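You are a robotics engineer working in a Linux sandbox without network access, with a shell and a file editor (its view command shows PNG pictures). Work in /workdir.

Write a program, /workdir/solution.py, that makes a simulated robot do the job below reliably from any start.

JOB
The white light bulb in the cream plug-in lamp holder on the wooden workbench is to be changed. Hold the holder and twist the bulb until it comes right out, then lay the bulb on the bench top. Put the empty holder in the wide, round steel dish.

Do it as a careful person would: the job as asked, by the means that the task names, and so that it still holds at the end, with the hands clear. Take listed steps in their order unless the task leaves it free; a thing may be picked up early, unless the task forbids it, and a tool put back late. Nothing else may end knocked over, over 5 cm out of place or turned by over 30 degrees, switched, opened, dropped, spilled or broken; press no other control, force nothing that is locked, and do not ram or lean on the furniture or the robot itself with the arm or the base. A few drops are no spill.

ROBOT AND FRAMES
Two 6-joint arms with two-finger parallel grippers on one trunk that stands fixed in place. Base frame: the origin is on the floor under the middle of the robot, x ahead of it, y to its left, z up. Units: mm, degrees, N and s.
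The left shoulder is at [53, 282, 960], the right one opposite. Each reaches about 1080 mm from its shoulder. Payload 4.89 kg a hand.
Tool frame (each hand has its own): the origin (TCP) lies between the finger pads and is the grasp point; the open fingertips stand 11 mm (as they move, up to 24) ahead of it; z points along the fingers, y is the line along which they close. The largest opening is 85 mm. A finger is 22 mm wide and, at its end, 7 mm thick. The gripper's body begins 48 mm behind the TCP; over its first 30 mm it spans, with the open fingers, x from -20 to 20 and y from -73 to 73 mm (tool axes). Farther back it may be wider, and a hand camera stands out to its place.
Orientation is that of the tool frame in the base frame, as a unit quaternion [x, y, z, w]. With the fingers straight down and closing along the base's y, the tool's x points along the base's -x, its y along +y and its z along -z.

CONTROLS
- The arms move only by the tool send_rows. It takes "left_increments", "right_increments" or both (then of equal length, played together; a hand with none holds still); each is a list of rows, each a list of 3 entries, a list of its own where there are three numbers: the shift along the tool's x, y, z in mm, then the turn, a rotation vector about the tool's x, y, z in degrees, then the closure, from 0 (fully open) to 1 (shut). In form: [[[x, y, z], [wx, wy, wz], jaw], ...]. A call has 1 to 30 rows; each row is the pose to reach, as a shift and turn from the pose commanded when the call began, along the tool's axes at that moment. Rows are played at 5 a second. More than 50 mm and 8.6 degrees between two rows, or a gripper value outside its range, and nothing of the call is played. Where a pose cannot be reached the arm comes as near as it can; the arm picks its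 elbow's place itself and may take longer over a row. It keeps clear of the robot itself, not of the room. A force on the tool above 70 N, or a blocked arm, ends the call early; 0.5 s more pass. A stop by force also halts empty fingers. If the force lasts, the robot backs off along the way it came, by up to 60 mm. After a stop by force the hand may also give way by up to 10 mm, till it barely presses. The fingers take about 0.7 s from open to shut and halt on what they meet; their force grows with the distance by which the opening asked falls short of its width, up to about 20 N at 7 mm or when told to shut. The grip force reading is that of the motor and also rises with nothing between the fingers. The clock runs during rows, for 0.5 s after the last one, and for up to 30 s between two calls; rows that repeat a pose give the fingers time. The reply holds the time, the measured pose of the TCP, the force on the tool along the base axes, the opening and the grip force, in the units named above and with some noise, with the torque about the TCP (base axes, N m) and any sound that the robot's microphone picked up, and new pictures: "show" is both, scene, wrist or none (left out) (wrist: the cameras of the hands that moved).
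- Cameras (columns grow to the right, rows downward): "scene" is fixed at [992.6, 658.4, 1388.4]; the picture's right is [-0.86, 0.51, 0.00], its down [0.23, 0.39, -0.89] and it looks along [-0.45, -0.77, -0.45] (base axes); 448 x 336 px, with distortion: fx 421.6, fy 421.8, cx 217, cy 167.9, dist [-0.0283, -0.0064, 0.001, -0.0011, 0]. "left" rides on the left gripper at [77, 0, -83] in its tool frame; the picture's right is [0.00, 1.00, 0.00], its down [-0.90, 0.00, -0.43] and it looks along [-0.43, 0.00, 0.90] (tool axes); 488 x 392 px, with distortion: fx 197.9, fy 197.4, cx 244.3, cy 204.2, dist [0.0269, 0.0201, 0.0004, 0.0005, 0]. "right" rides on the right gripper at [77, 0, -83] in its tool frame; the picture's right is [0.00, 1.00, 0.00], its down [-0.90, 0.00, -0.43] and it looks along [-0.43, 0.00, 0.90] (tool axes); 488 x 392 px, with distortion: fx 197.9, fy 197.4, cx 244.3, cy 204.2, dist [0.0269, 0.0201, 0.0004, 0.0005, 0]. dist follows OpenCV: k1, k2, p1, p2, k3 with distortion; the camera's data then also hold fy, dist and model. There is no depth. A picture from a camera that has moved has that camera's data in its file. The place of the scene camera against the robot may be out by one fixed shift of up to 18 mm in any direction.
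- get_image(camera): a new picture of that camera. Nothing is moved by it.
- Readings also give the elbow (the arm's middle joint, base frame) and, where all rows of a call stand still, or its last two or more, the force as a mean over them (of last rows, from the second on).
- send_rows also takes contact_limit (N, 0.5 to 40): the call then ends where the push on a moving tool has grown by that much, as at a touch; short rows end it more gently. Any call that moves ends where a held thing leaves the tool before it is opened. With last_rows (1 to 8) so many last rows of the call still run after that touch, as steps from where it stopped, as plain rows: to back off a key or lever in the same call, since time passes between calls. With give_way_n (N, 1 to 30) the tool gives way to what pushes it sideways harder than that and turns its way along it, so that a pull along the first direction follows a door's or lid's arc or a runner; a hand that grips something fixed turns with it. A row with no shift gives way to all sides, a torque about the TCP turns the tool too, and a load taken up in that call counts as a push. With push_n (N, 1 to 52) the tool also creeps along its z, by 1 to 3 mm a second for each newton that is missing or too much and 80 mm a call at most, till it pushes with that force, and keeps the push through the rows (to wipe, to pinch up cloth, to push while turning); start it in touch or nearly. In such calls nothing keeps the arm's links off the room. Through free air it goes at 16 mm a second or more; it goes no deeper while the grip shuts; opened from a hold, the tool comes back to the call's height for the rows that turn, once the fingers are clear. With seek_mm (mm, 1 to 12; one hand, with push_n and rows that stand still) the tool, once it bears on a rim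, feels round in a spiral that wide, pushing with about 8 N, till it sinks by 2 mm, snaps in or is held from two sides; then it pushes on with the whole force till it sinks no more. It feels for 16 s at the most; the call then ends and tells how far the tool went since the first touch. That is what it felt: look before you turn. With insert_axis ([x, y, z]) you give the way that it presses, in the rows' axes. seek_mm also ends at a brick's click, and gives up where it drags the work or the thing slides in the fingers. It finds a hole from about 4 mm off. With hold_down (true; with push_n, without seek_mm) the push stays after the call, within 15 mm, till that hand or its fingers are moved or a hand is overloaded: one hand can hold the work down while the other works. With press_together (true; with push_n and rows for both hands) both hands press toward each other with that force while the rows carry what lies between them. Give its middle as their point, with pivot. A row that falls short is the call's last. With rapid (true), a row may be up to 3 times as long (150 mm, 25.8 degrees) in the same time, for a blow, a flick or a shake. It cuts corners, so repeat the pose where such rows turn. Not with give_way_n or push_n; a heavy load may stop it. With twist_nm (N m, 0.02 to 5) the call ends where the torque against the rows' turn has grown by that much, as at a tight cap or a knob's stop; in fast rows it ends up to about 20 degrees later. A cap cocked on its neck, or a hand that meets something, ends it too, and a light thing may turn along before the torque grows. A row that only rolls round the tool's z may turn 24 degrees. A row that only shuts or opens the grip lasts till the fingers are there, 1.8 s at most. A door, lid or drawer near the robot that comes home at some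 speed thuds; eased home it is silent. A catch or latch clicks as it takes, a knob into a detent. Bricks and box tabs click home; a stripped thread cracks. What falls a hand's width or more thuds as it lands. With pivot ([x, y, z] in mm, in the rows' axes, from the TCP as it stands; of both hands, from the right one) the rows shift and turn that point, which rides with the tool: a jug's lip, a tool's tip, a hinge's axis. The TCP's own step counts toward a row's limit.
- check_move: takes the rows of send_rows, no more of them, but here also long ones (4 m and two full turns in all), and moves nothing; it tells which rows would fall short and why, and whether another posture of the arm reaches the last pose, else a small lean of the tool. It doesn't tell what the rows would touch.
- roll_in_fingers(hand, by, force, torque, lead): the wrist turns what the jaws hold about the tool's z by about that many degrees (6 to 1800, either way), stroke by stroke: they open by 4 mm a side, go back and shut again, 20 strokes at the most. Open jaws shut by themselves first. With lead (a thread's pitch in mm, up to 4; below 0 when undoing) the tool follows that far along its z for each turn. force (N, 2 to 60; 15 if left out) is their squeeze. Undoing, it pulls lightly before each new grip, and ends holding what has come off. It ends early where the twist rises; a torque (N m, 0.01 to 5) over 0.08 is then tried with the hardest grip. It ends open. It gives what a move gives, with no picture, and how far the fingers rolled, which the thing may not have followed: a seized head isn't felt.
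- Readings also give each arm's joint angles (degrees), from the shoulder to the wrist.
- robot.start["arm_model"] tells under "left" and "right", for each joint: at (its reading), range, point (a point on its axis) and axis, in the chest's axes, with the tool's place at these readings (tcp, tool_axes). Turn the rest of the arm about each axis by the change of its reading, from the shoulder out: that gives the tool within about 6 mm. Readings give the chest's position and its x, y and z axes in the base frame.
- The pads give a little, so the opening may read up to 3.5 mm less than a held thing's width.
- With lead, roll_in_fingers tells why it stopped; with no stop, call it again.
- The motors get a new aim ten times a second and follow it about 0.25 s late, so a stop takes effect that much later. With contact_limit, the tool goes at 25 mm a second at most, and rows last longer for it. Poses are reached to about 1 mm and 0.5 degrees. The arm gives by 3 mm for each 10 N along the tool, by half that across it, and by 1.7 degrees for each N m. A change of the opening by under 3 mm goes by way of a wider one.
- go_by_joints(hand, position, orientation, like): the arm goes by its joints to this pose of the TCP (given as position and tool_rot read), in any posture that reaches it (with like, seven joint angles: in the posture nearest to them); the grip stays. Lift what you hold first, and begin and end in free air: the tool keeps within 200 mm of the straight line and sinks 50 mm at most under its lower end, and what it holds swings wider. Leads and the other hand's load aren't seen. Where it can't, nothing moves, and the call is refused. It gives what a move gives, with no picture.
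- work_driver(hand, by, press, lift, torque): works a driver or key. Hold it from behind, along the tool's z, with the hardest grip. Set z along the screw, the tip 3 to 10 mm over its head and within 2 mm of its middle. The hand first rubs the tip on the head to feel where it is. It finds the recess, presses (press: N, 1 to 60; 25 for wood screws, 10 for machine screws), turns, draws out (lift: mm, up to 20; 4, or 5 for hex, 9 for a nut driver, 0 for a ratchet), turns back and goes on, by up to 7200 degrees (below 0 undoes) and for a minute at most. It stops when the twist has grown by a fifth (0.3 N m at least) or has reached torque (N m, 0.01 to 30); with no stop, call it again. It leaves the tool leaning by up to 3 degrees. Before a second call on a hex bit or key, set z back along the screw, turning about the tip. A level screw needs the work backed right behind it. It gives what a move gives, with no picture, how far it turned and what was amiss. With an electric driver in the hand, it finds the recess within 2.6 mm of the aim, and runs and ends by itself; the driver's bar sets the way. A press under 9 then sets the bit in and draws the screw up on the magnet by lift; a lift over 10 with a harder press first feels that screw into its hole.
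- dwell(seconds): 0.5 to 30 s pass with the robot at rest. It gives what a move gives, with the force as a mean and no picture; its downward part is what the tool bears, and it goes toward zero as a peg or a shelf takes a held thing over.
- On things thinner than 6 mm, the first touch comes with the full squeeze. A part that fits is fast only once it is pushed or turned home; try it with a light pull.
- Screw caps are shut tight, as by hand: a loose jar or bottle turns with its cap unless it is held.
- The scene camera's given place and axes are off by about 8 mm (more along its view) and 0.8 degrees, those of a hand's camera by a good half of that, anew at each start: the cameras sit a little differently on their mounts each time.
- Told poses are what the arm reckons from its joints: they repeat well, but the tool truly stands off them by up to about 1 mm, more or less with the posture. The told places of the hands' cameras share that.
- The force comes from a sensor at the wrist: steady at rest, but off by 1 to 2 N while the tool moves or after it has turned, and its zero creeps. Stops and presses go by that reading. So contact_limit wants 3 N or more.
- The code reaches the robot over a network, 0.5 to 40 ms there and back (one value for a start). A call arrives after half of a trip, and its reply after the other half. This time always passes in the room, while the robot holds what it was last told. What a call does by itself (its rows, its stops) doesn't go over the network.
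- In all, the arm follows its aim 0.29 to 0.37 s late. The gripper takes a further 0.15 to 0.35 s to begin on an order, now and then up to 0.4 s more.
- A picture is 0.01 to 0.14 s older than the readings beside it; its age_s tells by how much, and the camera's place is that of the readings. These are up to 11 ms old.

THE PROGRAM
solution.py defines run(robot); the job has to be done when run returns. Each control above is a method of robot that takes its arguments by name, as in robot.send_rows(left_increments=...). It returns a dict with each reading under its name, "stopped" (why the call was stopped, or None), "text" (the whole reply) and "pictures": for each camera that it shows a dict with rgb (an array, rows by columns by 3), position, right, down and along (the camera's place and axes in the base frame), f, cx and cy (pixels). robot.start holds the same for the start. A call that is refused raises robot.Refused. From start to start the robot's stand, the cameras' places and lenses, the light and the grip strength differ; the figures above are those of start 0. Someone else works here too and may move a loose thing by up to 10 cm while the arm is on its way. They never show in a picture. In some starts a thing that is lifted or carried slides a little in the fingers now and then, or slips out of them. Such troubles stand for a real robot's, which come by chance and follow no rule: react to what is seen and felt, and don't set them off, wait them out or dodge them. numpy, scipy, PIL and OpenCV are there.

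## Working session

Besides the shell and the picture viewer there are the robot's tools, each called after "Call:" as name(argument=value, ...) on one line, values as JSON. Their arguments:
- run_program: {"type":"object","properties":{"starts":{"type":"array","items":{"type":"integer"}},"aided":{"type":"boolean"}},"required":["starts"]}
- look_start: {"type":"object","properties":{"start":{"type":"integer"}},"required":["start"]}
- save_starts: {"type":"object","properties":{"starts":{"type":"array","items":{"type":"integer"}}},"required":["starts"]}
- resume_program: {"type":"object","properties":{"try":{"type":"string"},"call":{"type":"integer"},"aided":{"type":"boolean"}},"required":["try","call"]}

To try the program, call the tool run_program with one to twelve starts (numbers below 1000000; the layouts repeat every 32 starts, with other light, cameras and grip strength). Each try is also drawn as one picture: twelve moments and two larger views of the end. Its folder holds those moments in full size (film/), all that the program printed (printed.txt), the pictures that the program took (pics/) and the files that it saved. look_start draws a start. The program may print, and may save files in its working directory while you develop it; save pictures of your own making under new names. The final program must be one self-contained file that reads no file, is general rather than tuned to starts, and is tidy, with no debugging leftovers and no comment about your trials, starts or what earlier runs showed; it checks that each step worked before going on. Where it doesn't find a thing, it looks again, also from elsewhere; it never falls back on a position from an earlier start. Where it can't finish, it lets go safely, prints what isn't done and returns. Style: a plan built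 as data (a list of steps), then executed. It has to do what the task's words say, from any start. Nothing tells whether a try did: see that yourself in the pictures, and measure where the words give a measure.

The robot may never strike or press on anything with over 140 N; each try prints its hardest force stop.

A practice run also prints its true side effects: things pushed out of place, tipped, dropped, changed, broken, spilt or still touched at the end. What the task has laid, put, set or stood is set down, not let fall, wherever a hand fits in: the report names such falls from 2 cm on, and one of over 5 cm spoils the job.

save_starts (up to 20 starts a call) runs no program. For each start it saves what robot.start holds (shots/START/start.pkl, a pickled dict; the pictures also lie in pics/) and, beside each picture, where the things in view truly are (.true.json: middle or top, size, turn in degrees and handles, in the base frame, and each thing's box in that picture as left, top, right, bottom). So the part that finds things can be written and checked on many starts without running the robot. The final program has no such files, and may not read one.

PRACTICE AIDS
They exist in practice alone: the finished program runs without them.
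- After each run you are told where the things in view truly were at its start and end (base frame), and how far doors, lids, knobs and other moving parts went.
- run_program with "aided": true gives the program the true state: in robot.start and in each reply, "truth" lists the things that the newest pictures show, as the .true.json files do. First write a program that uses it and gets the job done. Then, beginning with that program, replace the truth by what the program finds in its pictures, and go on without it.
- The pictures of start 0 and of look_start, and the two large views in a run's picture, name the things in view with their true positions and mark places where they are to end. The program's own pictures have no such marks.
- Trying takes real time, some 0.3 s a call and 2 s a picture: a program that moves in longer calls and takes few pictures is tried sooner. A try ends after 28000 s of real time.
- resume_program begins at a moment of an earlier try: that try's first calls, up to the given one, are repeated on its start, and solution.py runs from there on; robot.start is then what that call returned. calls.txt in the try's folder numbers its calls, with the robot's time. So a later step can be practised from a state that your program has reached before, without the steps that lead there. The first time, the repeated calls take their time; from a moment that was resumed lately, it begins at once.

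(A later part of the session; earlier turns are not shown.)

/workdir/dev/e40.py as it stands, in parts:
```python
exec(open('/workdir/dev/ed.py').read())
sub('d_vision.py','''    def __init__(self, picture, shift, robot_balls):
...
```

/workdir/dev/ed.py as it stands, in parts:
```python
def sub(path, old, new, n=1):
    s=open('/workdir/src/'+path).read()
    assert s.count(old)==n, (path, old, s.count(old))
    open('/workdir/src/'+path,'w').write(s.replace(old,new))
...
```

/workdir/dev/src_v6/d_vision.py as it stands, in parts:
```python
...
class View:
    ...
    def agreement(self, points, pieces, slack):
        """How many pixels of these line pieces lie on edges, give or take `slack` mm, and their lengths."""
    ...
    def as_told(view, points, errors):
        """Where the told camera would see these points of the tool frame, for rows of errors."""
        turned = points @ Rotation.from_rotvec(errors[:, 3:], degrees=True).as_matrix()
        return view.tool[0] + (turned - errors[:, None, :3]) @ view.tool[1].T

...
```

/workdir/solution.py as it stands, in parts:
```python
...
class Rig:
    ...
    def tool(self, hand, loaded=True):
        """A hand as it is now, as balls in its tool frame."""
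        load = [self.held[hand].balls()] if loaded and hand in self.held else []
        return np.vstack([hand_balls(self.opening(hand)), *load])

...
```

Call:
run_program(starts=[160,161,162,163,164,165,166,167,169,170,174,175])

```text
start 160: the program ran to its end; ended at 241 s after 74 calls; force stops 0; side effects: none; picture: runs/031_start160/film.png
truly, at the start (base frame, mm): plug-in lamp holder middle [873.0, 133.0, 901.0], turned 56.0 degrees; steel parts dish middle [830.0, -200.0, 901.0], turned 0.0 degrees; pencil middle [723.0, 30.0, 884.0], turned -82.0 degrees; order card middle [743.0, -350.0, 880.0], turned -96.0 degrees
truly, at the end (base frame, mm): plug-in lamp holder middle [827.0, -204.0, 912.0], turned 78.0 degrees; steel parts dish middle [830.0, -200.0, 901.0], turned 0.0 degrees; order card middle [743.0, -350.0, 880.0], turned -96.0 degrees; sanding block middle [798.0, 510.0, 895.0], turned -20.0 degrees; order card middle [768.0, -510.0, 880.0], turned -86.0 degrees; light bulb middle [771.0, 202.0, 905.0], turned 109.0 degrees; ink pad middle [898.0, -380.0, 888.0], turned 0.0 degrees; rubber stamp middle [898.0, -510.0, 919.0], turned -85.0 degrees; bare pine moulding middle [913.0, 350.0, 888.0], turned 90.0 degrees; vice jaw middle [683.0, 770.0, 950.0], slid to -0.0 (shut 0.0, open 80.0)
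truly, parts that move: left finishing bench drawer slides from 0 (shut) to 385 (open) mm: 0 at the start, 0 to 0 on the way, 0 at the end; vice jaw slides from 0 (shut) to 80 (open) mm: -0 at the start, -0 to -0 on the way, -0 at the end; right finishing bench drawer slides from 0 (shut) to 385 (open) mm: 0 at the start, 0 to 0 on the way, 0 at the end; parcel scale tare button slides from 0 (shut) to 2 (open) mm: -0 at the start, -0 to -0 on the way, -0 at the end; vice screw bar turns from 0 (shut) to 200 (open) degrees: -0 at the start, -0 to -0 on the way, -0 at the end; glass cleaner trigger turns from 0 (shut) to 20 (open) degrees: -0 at the start, -0 to -0 on the way, -0 at the end
Done: the bulb lies on the bench top and the empty holder is in the dish.

start 161: the program ran to its end; ended at 236 s after 75 calls; force stops 0; side effects: none; picture: runs/031_start161/film.png
truly, at the start (base frame, mm): plug-in lamp holder middle [973.0, 133.0, 901.0], turned 56.0 degrees; steel parts dish middle [930.0, -200.0, 901.0], turned 0.0 degrees; pencil middle [823.0, 30.0, 884.0], turned -82.0 degrees
truly, at the end (base frame, mm): plug-in lamp holder middle [930.0, -199.0, 912.0], turned 97.0 degrees; steel parts dish middle [930.0, -200.0, 901.0], turned 0.0 degrees; order card middle [843.0, -350.0, 880.0], turned -96.0 degrees; order card middle [868.0, -510.0, 880.0], turned -86.0 degrees; sanding block middle [898.0, 510.0, 895.0], turned -20.0 degrees; light bulb middle [869.0, 199.0, 905.0], turned 30.0 degrees; ink pad middle [998.0, -380.0, 888.0], turned 0.0 degrees; rubber stamp middle [998.0, -510.0, 919.0], turned -85.0 degrees; bare pine moulding middle [1013.0, 350.0, 888.0], turned 90.0 degrees; vice jaw middle [783.0,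 770.0, 950.0], slid to -0.0 (shut 0.0, open 80.0); vice screw bar middle [708.0, 770.0, 926.0], turned to -0.0 degrees (shut 0.0, open 200.0)
truly, parts that move: vice jaw slides from 0 (shut) to 80 (open) mm: -0 at the start, -0 to -0 on the way, -0 at the end; right finishing bench drawer slides from 0 (shut) to 385 (open) mm: 0 at the start, 0 to 0 on the way, 0 at the end; left finishing bench drawer slides from 0 (shut) to 385 (open) mm: 0 at the start, 0 to 0 on the way, 0 at the end; vice screw bar turns from 0 (shut) to 200 (open) degrees: -0 at the start, -0 to -0 on the way, -0 at the end; glass cleaner trigger turns from 0 (shut) to 20 (open) degrees: -0 at the start, -0 to -0 on the way, -0 at the end; parcel scale tare button slides from 0 (shut) to 2 (open) mm: -0 at the start, -0 to -0 on the way, -0 at the end
Done: the bulb lies on the bench top and the empty holder is in the dish.

start 162: the program ran to its end; ended at 239 s after 76 calls; force stops 0; side effects: none; picture: runs/031_start162/film.png
truly, at the start (base frame, mm): plug-in lamp holder middle [923.0, 133.0, 901.0], turned 56.0 degrees; steel parts dish middle [880.0, -200.0, 901.0], turned 0.0 degrees; order card middle [793.0, -350.0, 880.0], turned -96.0 degrees; pencil middle [773.0, 30.0, 884.0], turned -82.0 degrees
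truly, at the end (base frame, mm): plug-in lamp holder middle [881.0, -204.0, 912.0], turned 77.0 degrees; steel parts dish middle [880.0, -200.0, 901.0], turned 0.0 degrees; order card middle [793.0, -350.0, 880.0], turned -96.0 degrees; order card middle [818.0, -510.0, 880.0], turned -86.0 degrees; sanding block middle [848.0, 510.0, 895.0], turned -20.0 degrees; light bulb middle [814.0, 202.0, 905.0], turned 113.0 degrees; ink pad middle [948.0, -380.0, 888.0], turned 0.0 degrees; rubber stamp middle [948.0, -510.0, 919.0], turned -85.0 degrees; bare pine moulding middle [963.0, 350.0, 888.0], turned 90.0 degrees; vice jaw middle [733.0, 770.0, 950.0], slid to -0.0 (shut 0.0, open 80.0); vice screw bar middle [658.0, 770.0, 926.0], turned to -0.0 degrees (shut 0.0, open 200.0)
truly, parts that move: vice jaw slides from 0 (shut) to 80 (open) mm: -0 at the start, -0 to -0 on the way, -0 at the end; glass cleaner trigger turns from 0 (shut) to 20 (open) degrees: -0 at the start, -0 to -0 on the way, -0 at the end; parcel scale tare button slides from 0 (shut) to 2 (open) mm: -0 at the start, -0 to -0 on the way, -0 at the end; vice screw bar turns from 0 (shut) to 200 (open) degrees: -0 at the start, -0 to -0 on the way, -0 at the end
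Done: the bulb lies on the bench top and the empty holder is in the dish.

start 163: the program ran to its end; ended at 243 s after 79 calls; force stops 0; side effects: none; picture: runs/031_start163/film.png
truly, at the start (base frame, mm): plug-in lamp holder middle [873.0, 133.0, 901.0], turned 56.0 degrees; steel parts dish middle [830.0, -200.0, 901.0], turned 0.0 degrees; order card middle [743.0, -350.0, 880.0], turned -96.0 degrees; pencil middle [723.0, 30.0, 884.0], turned -82.0 degrees; order card middle [768.0, -510.0, 880.0], turned -86.0 degrees; ink pad middle [898.0, -380.0, 888.0], turned 0.0 degrees
truly, at the end (base frame, mm): plug-in lamp holder middle [830.0, -197.0, 912.0], turned 79.0 degrees; steel parts dish middle [830.0, -200.0, 901.0], turned 0.0 degrees; order card middle [743.0, -350.0, 880.0], turned -96.0 degrees; order card middle [768.0, -510.0, 880.0], turned -86.0 degrees; light bulb middle [769.0, 198.0, 905.0], turned 113.0 degrees; ink pad middle [898.0, -380.0, 888.0], turned 0.0 degrees; rubber stamp middle [898.0, -510.0, 919.0], turned -85.0 degrees; bare pine moulding middle [913.0, 350.0, 888.0], turned 90.0 degrees
truly, parts that move: left finishing bench drawer slides from 0 (shut) to 385 (open) mm: 0 at the start, 0 to 0 on the way, 0 at the end; vice jaw slides from 0 (shut) to 80 (open) mm: -0 at the start, -0 to -0 on the way, -0 at the end; glass cleaner trigger turns from 0 (shut) to 20 (open) degrees: -0 at the start, -0 to -0 on the way, -0 at the end; right finishing bench drawer slides from 0 (shut) to 385 (open) mm: 0 at the start, 0 to 0 on the way, 0 at the end; parcel scale tare button slides from 0 (shut) to 2 (open) mm: -0 at the start, -0 to -0 on the way, -0 at the end; vice screw bar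 turns from 0 (shut) to 200 (open) degrees: -0 at the start, -0 to -0 on the way, -0 at the end
Done: the bulb lies on the bench top and the empty holder is in the dish.

start 164: the program ran to its end; ended at 232 s after 75 calls; force stops 0; side effects: none; picture: runs/031_start164/film.png
truly, at the start (base frame, mm): plug-in lamp holder middle [973.0, 133.0, 901.0], turned 56.0 degrees; steel parts dish middle [930.0, -200.0, 901.0], turned 0.0 degrees
truly, at the end (base frame, mm): plug-in lamp holder middle [932.0, -197.0, 912.0], turned 77.0 degrees; steel parts dish middle [930.0, -200.0, 901.0], turned 0.0 degrees; order card middle [843.0, -350.0, 880.0], turned -96.0 degrees; order card middle [868.0, -510.0, 880.0], turned -86.0 degrees; sanding block middle [898.0, 510.0, 895.0], turned -20.0 degrees; light bulb middle [870.0, 200.0, 905.0], turned 39.0 degrees; rubber stamp middle [998.0, -510.0, 919.0], turned -85.0 degrees; ink pad middle [998.0, -380.0, 888.0], turned 0.0 degrees; bare pine moulding middle [1013.0, 350.0, 888.0], turned 90.0 degrees; vice jaw middle [783.0, 770.0, 950.0], slid to -0.0 (shut 0.0, open 80.0); vice screw bar middle [708.0, 770.0, 926.0], turned to -0.0 degrees (shut 0.0, open 200.0)
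truly, parts that move: vice jaw slides from 0 (shut) to 80 (open) mm: -0 at the start, -0 to -0 on the way, -0 at the end; right finishing bench drawer slides from 0 (shut) to 385 (open) mm: 0 at the start, 0 to 0 on the way, 0 at the end; left finishing bench drawer slides from 0 (shut) to 385 (open) mm: 0 at the start, 0 to 0 on the way, 0 at the end; vice screw bar turns from 0 (shut) to 200 (open) degrees: -0 at the start, -0 to -0 on the way, -0 at the end; glass cleaner trigger turns from 0 (shut) to 20 (open) degrees: -0 at the start, -0 to -0 on the way, -0 at the end
Done: the bulb lies on the bench top and the empty holder is in the dish.

start 165: the program ran to its end; ended at 232 s after 75 calls; force stops 0; side effects: none; picture: runs/031_start165/film.png
truly, at the start (base frame, mm): plug-in lamp holder middle [923.0, 133.0, 901.0], turned 56.0 degrees; steel parts dish middle [880.0, -200.0, 901.0], turned 0.0 degrees; sanding block middle [848.0, 510.0, 895.0], turned -20.0 degrees; order card middle [793.0, -350.0, 880.0], turned -96.0 degrees
truly, at the end (base frame, mm): plug-in lamp holder middle [882.0, -199.0, 912.0], turned 78.0 degrees; steel parts dish middle [880.0, -200.0, 901.0], turned 0.0 degrees; order card middle [793.0, -350.0, 880.0], turned -96.0 degrees; sanding block middle [848.0, 510.0, 895.0], turned -20.0 degrees; order card middle [818.0, -510.0, 880.0], turned -86.0 degrees; light bulb middle [815.0, 215.0, 905.0], turned 111.0 degrees; ink pad middle [948.0, -380.0, 888.0], turned 0.0 degrees; rubber stamp middle [948.0, -510.0, 919.0], turned -85.0 degrees; bare pine moulding middle [963.0, 350.0, 888.0], turned 90.0 degrees; vice jaw middle [733.0, 770.0, 950.0], slid to -0.0 (shut 0.0, open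 80.0); vice screw bar middle [658.0, 770.0, 926.0], turned to -0.0 degrees (shut 0.0, open 200.0)
truly, parts that move: vice jaw slides from 0 (shut) to 80 (open) mm: -0 at the start, -0 to -0 on the way, -0 at the end; parcel scale tare button slides from 0 (shut) to 2 (open) mm: -0 at the start, -0 to -0 on the way, -0 at the end; glass cleaner trigger turns from 0 (shut) to 20 (open) degrees: -0 at the start, -0 to -0 on the way, -0 at the end; vice screw bar turns from 0 (shut) to 200 (open) degrees: -0 at the start, -0 to -0 on the way, -0 at the end
Done: the bulb lies on the bench top and the empty holder is in the dish.

start 166: the program ran to its end; ended at 238 s after 73 calls; force stops 0; side effects: none; picture: runs/031_start166/film.png
truly, at the start (base frame, mm): plug-in lamp holder middle [873.0, 133.0, 901.0], turned 56.0 degrees; steel parts dish middle [830.0, -200.0, 901.0], turned 0.0 degrees; order card middle [743.0, -350.0, 880.0], turned -96.0 degrees; pencil middle [723.0, 30.0, 884.0], turned -82.0 degrees
truly, at the end (base frame, mm): plug-in lamp holder middle [829.0, -202.0, 912.0], turned 78.0 degrees; steel parts dish middle [830.0, -200.0, 901.0], turned 0.0 degrees; order card middle [743.0, -350.0, 880.0], turned -96.0 degrees; order card middle [768.0, -510.0, 880.0], turned -86.0 degrees; light bulb middle [771.0, 214.0, 905.0], turned 110.0 degrees; ink pad middle [898.0, -380.0, 888.0], turned 0.0 degrees; rubber stamp middle [898.0, -510.0, 919.0], turned -85.0 degrees; bare pine moulding middle [913.0, 350.0, 888.0], turned 90.0 degrees
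truly, parts that move: left finishing bench drawer slides from 0 (shut) to 385 (open) mm: 0 at the start, 0 to 0 on the way, 0 at the end; vice jaw slides from 0 (shut) to 80 (open) mm: -0 at the start, -0 to -0 on the way, -0 at the end; glass cleaner trigger turns from 0 (shut) to 20 (open) degrees: -0 at the start, -0 to -0 on the way, -0 at the end; right finishing bench drawer slides from 0 (shut) to 385 (open) mm: 0 at the start, 0 to 0 on the way, 0 at the end; parcel scale tare button slides from 0 (shut) to 2 (open) mm: -0 at the start, -0 to -0 on the way, -0 at the end; vice screw bar turns from 0 (shut) to 200 (open) degrees: -0 at the start, -0 to -0 on the way, -0 at the end
Done: the bulb lies on the bench top and the empty holder is in the dish.

start 167: the program ran to its end; ended at 235 s after 75 calls; force stops 0; side effects: none; picture: runs/031_start167/film.png
truly, at the start (base frame, mm): plug-in lamp holder middle [973.0, 133.0, 901.0], turned 56.0 degrees; steel parts dish middle [930.0, -200.0, 901.0], turned 0.0 degrees; order card middle [843.0, -350.0, 880.0], turned -96.0 degrees; pencil middle [823.0, 30.0, 884.0], turned -82.0 degrees
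truly, at the end (base frame, mm): plug-in lamp holder middle [931.0, -199.0, 912.0], turned 97.0 degrees; steel parts dish middle [930.0, -200.0, 901.0], turned 0.0 degrees; order card middle [843.0, -350.0, 880.0], turned -96.0 degrees; order card middle [868.0, -510.0, 880.0], turned -86.0 degrees; sanding block middle [898.0, 510.0, 895.0], turned -20.0 degrees; light bulb middle [867.0, 198.0, 905.0], turned 29.0 degrees; ink pad middle [998.0, -380.0, 888.0], turned 0.0 degrees; rubber stamp middle [998.0, -510.0, 919.0], turned -85.0 degrees; bare pine moulding middle [1013.0, 350.0, 888.0], turned 90.0 degrees; vice jaw middle [783.0, 770.0, 950.0], slid to -0.0 (shut 0.0, open 80.0); vice screw bar middle [708.0, 770.0, 926.0], turned to -0.0 degrees (shut 0.0, open 200.0)
truly, parts that move: vice jaw slides from 0 (shut) to 80 (open) mm: -0 at the start, -0 to -0 on the way, -0 at the end; vice screw bar turns from 0 (shut) to 200 (open) degrees: -0 at the start, -0 to -0 on the way, -0 at the end; glass cleaner trigger turns from 0 (shut) to 20 (open) degrees: -0 at the start, -0 to -0 on the way, -0 at the end; parcel scale tare button slides from 0 (shut) to 2 (open) mm: -0 at the start, -0 to -0 on the way, -0 at the end
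Done: the bulb lies on the bench top and the empty holder is in the dish.

start 169: the program ran to its end; ended at 237 s after 75 calls; force stops 0; side effects: none; picture: runs/031_start169/film.png
truly, at the start (base frame, mm): plug-in lamp holder middle [873.0, 133.0, 901.0], turned 56.0 degrees; steel parts dish middle [830.0, -200.0, 901.0], turned 0.0 degrees; order card middle [743.0, -350.0, 880.0], turned -96.0 degrees; pencil middle [723.0, 30.0, 884.0], turned -82.0 degrees
truly, at the end (base frame, mm): plug-in lamp holder middle [831.0, -204.0, 912.0], turned 77.0 degrees; steel parts dish middle [830.0, -200.0, 901.0], turned 0.0 degrees; order card middle [743.0, -350.0, 880.0], turned -96.0 degrees; sanding block middle [798.0, 510.0, 895.0], turned -20.0 degrees; order card middle [768.0, -510.0, 880.0], turned -86.0 degrees; light bulb middle [767.0, 200.0, 905.0], turned 111.0 degrees; rubber stamp middle [898.0, -510.0, 919.0], turned -85.0 degrees; ink pad middle [898.0, -380.0, 888.0], turned 0.0 degrees; bare pine moulding middle [913.0, 350.0, 888.0], turned 90.0 degrees
truly, parts that move: left finishing bench drawer slides from 0 (shut) to 385 (open) mm: 0 at the start, 0 to 0 on the way, 0 at the end; vice jaw slides from 0 (shut) to 80 (open) mm: -0 at the start, -0 to -0 on the way, -0 at the end; glass cleaner trigger turns from 0 (shut) to 20 (open) degrees: -0 at the start, -0 to -0 on the way, -0 at the end; right finishing bench drawer slides from 0 (shut) to 385 (open) mm: 0 at the start, 0 to 0 on the way, 0 at the end; parcel scale tare button slides from 0 (shut) to 2 (open) mm: -0 at the start, -0 to -0 on the way, -0 at the end; vice screw bar turns from 0 (shut) to 200 (open) degrees: -0 at the start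, -0 to -0 on the way, -0 at the end
Done: the bulb lies on the bench top and the empty holder is in the dish.

start 170: the program ran to its end; ended at 234 s after 75 calls; force stops 0; side effects: none; picture: runs/031_start170/film.png
truly, at the start (base frame, mm): plug-in lamp holder middle [973.0, 133.0, 901.0], turned 56.0 degrees; steel parts dish middle [930.0, -200.0, 901.0], turned 0.0 degrees
truly, at the end (base frame, mm): plug-in lamp holder middle [931.0, -197.0, 912.0], turned 77.0 degrees; steel parts dish middle [930.0, -200.0, 901.0], turned 0.0 degrees; order card middle [843.0, -350.0, 880.0], turned -96.0 degrees; order card middle [868.0, -510.0, 880.0], turned -86.0 degrees; light bulb middle [867.0, 196.0, 905.0], turned 29.0 degrees; rubber stamp middle [998.0, -510.0, 919.0], turned -85.0 degrees; ink pad middle [998.0, -380.0, 888.0], turned 0.0 degrees; bare pine moulding middle [1013.0, 350.0, 888.0], turned 90.0 degrees
truly, parts that move: vice jaw slides from 0 (shut) to 80 (open) mm: -0 at the start, -0 to -0 on the way, -0 at the end; vice screw bar turns from 0 (shut) to 200 (open) degrees: -0 at the start, -0 to -0 on the way, -0 at the end; glass cleaner trigger turns from 0 (shut) to 20 (open) degrees: -0 at the start, -0 to -0 on the way, -0 at the end
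Done: the bulb lies on the bench top and the empty holder is in the dish.

start 174: the program ran to its end; ended at 240 s after 76 calls; force stops 0; side effects: none; picture: runs/031_start174/film.png
truly, at the start (base frame, mm): plug-in lamp holder middle [923.0, 133.0, 901.0], turned 56.0 degrees; steel parts dish middle [880.0, -200.0, 901.0], turned 0.0 degrees; pencil middle [773.0, 30.0, 884.0], turned -82.0 degrees
truly, at the end (base frame, mm): plug-in lamp holder middle [882.0, -197.0, 912.0], turned 78.0 degrees; steel parts dish middle [880.0, -200.0, 901.0], turned 0.0 degrees; order card middle [793.0, -350.0, 880.0], turned -96.0 degrees; order card middle [818.0, -510.0, 880.0], turned -86.0 degrees; light bulb middle [815.0, 201.0, 905.0], turned 111.0 degrees; ink pad middle [948.0, -380.0, 888.0], turned 0.0 degrees; rubber stamp middle [948.0, -510.0, 919.0], turned -85.0 degrees; bare pine moulding middle [963.0, 350.0, 888.0], turned 90.0 degrees
truly, parts that move: vice jaw slides from 0 (shut) to 80 (open) mm: -0 at the start, -0 to -0 on the way, -0 at the end; parcel scale tare button slides from 0 (shut) to 2 (open) mm: -0 at the start, -0 to -0 on the way, -0 at the end; vice screw bar turns from 0 (shut) to 200 (open) degrees: -0 at the start, -0 to -0 on the way, -0 at the end
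Done: the bulb lies on the bench top and the empty holder is in the dish.

start 175: the program ran to its end; ended at 234 s after 78 calls; force stops 0; side effects: none; picture: runs/031_start175/film.png
truly, at the start (base frame, mm): plug-in lamp holder middle [973.0, 133.0, 901.0], turned 56.0 degrees; steel parts dish middle [930.0, -200.0, 901.0], turned 0.0 degrees; order card middle [843.0, -350.0, 880.0], turned -96.0 degrees
truly, at the end (base frame, mm): plug-in lamp holder middle [932.0, -198.0, 912.0], turned 98.0 degrees; steel parts dish middle [930.0, -200.0, 901.0], turned 0.0 degrees; order card middle [843.0, -350.0, 880.0], turned -96.0 degrees; order card middle [868.0, -510.0, 880.0], turned -86.0 degrees; light bulb middle [866.0, 196.0, 905.0], turned 32.0 degrees; rubber stamp middle [998.0, -510.0, 919.0], turned -85.0 degrees; ink pad middle [998.0, -380.0, 888.0], turned 0.0 degrees; bare pine moulding middle [1013.0, 350.0, 888.0], turned 90.0 degrees
truly, parts that move: vice jaw slides from 0 (shut) to 80 (open) mm: -0 at the start, -0 to -0 on the way, -0 at the end; vice screw bar turns from 0 (shut) to 200 (open) degrees: -0 at the start, -0 to -0 on the way, -0 at the end; glass cleaner trigger turns from 0 (shut) to 20 (open) degrees: -0 at the start, -0 to -0 on the way, -0 at the end; parcel scale tare button slides from 0 (shut) to 2 (open) mm: -0 at the start, -0 to -0 on the way, -0 at the end
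Done: the bulb lies on the bench top and the empty holder is in the dish.
```

```bash
cd /workdir; ls runs/031_start160/film | head -20; python3 - <<'E'
import cv2,glob,numpy as np
ims=[]
for d in sorted(glob.glob('runs/031_start*')):
    f=sorted(glob.glob(d+'/film/*'))
    im=cv2.imread(d+'/film.png')[400:600,986:1254]
    im=cv2.resize(im,None,fx=1.45,fy=1.45,interpolation=cv2.INTER_CUBIC)
    cv2.putText(im,d[-3:],(330,280),0,0.7,(0,255,255),2); ims.append(im)
cv2.imwrite('dev/m.png',np.vstack([np.hstack(ims[i:i+4]) for i in range(0,12,4)]))
E
awk 'length>120{print FILENAME": "FNR": "$0}' src/*.py
```

```text
00_0s.png
01_16s.png
02_43s.png
03_64s.png
04_80s.png
05_93s.png
06_134s.png
07_155s.png
08_175s.png
09_196s.png
10_221s.png
11_241s.png
src/d_vision.py: 239:         fits = [view.agreement(as_told(view, edges, errors), directions @ view.tool[1].T, 1.6 * share) for view in views]
```

View /workdir/dev/m.png

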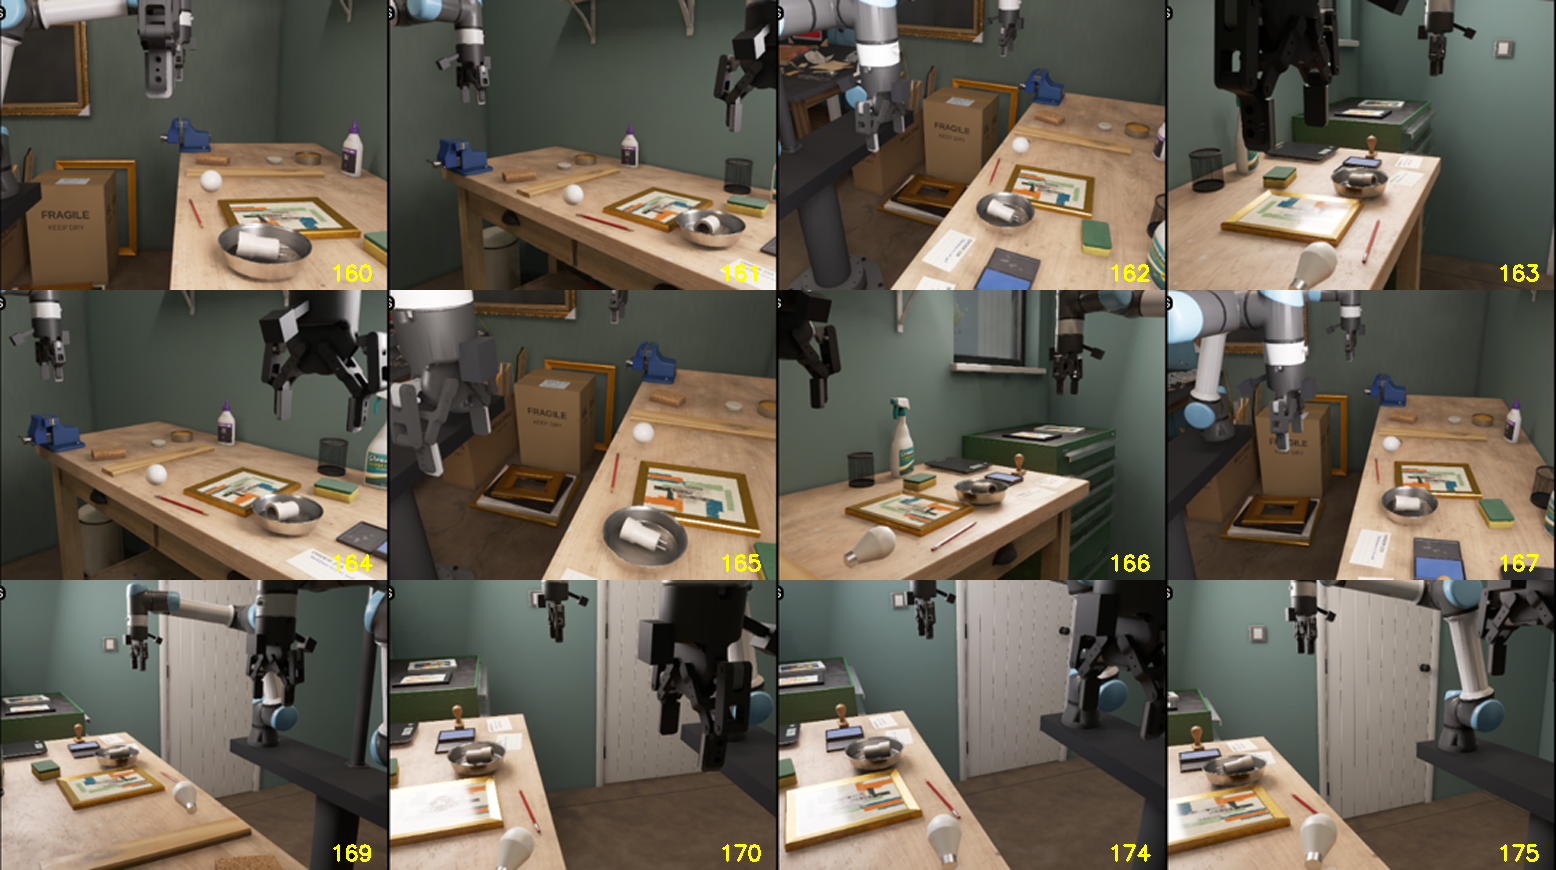

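View /workdir/runs/031_start161/film.png

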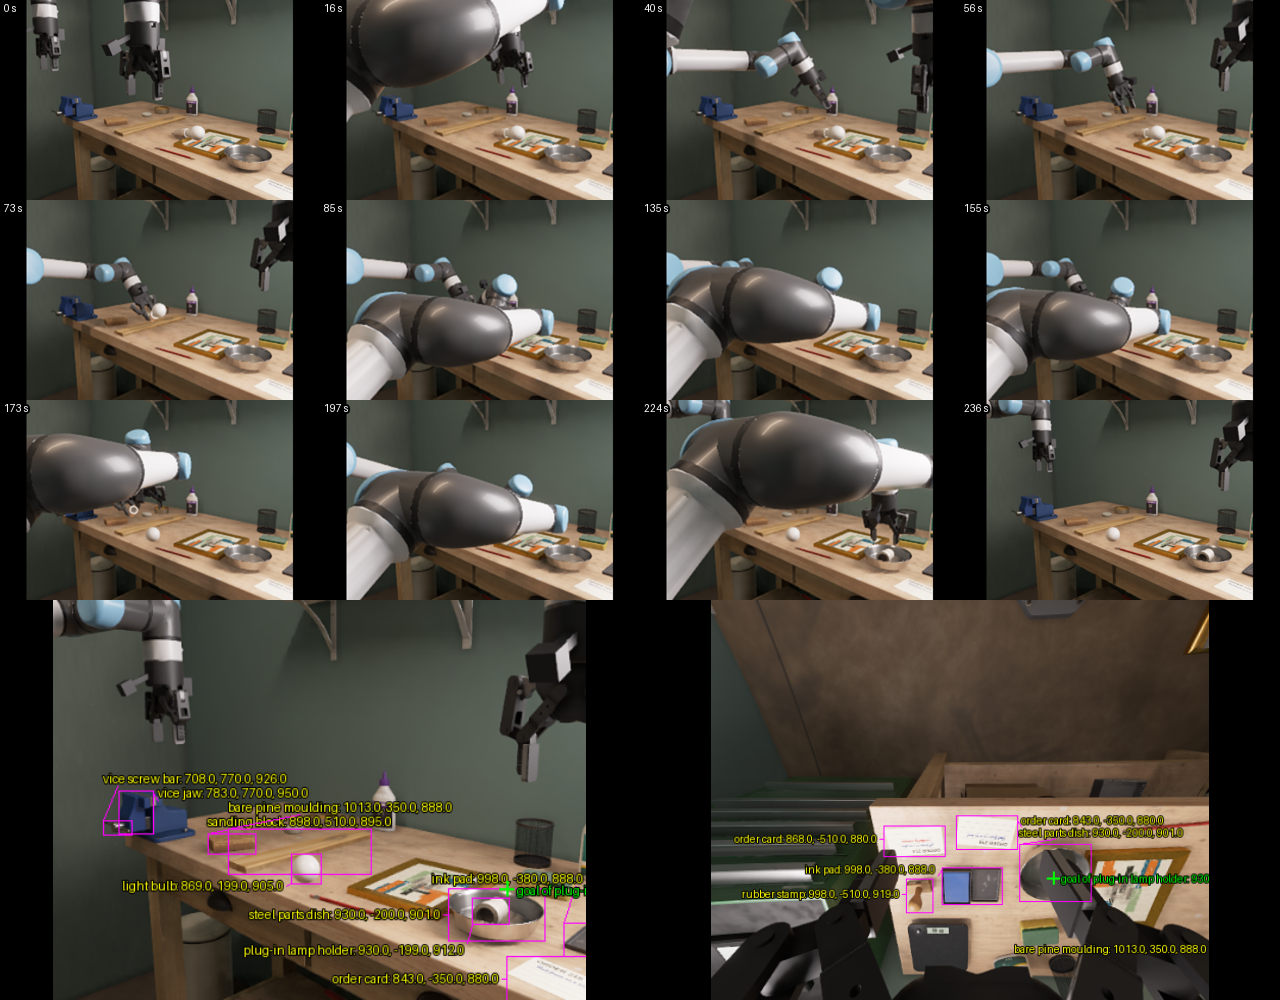

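```bash
cd /workdir; python3 - <<'E'
exec(open('dev/ed.py').read())
sub('d_vision.py','''        fits = [view.agreement(as_told(view, edges, errors), directions @ view.tool[1].T, 1.6 * share) for view in views]
''','''        fits = [view.agreement(as_told(view, edges, errors), directions @ view.tool[1].T, 1.6 * share)
                for view in views]
''')
E
dev/build.sh; cp solution.py dev/solution_clean_v3.py; python3 - <<'E'
import ast,re
s=open('/workdir/solution.py').read(); t=ast.parse(s)
names=set()
for n in ast.walk(t):
    if isinstance(n,(ast.FunctionDef,ast.ClassDef)): names.add(n.name)
for n in t.body:
    if isinstance(n,ast.Assign):
        for x in ast.walk(n.targets[0]):
            if isinstance(x,ast.Name): names.add(x.id)
print([n for n in names if len(re.findall(r'\b'+n+r'\b',s))<2])
E
```

```text
1585 solution.py
['run']
```

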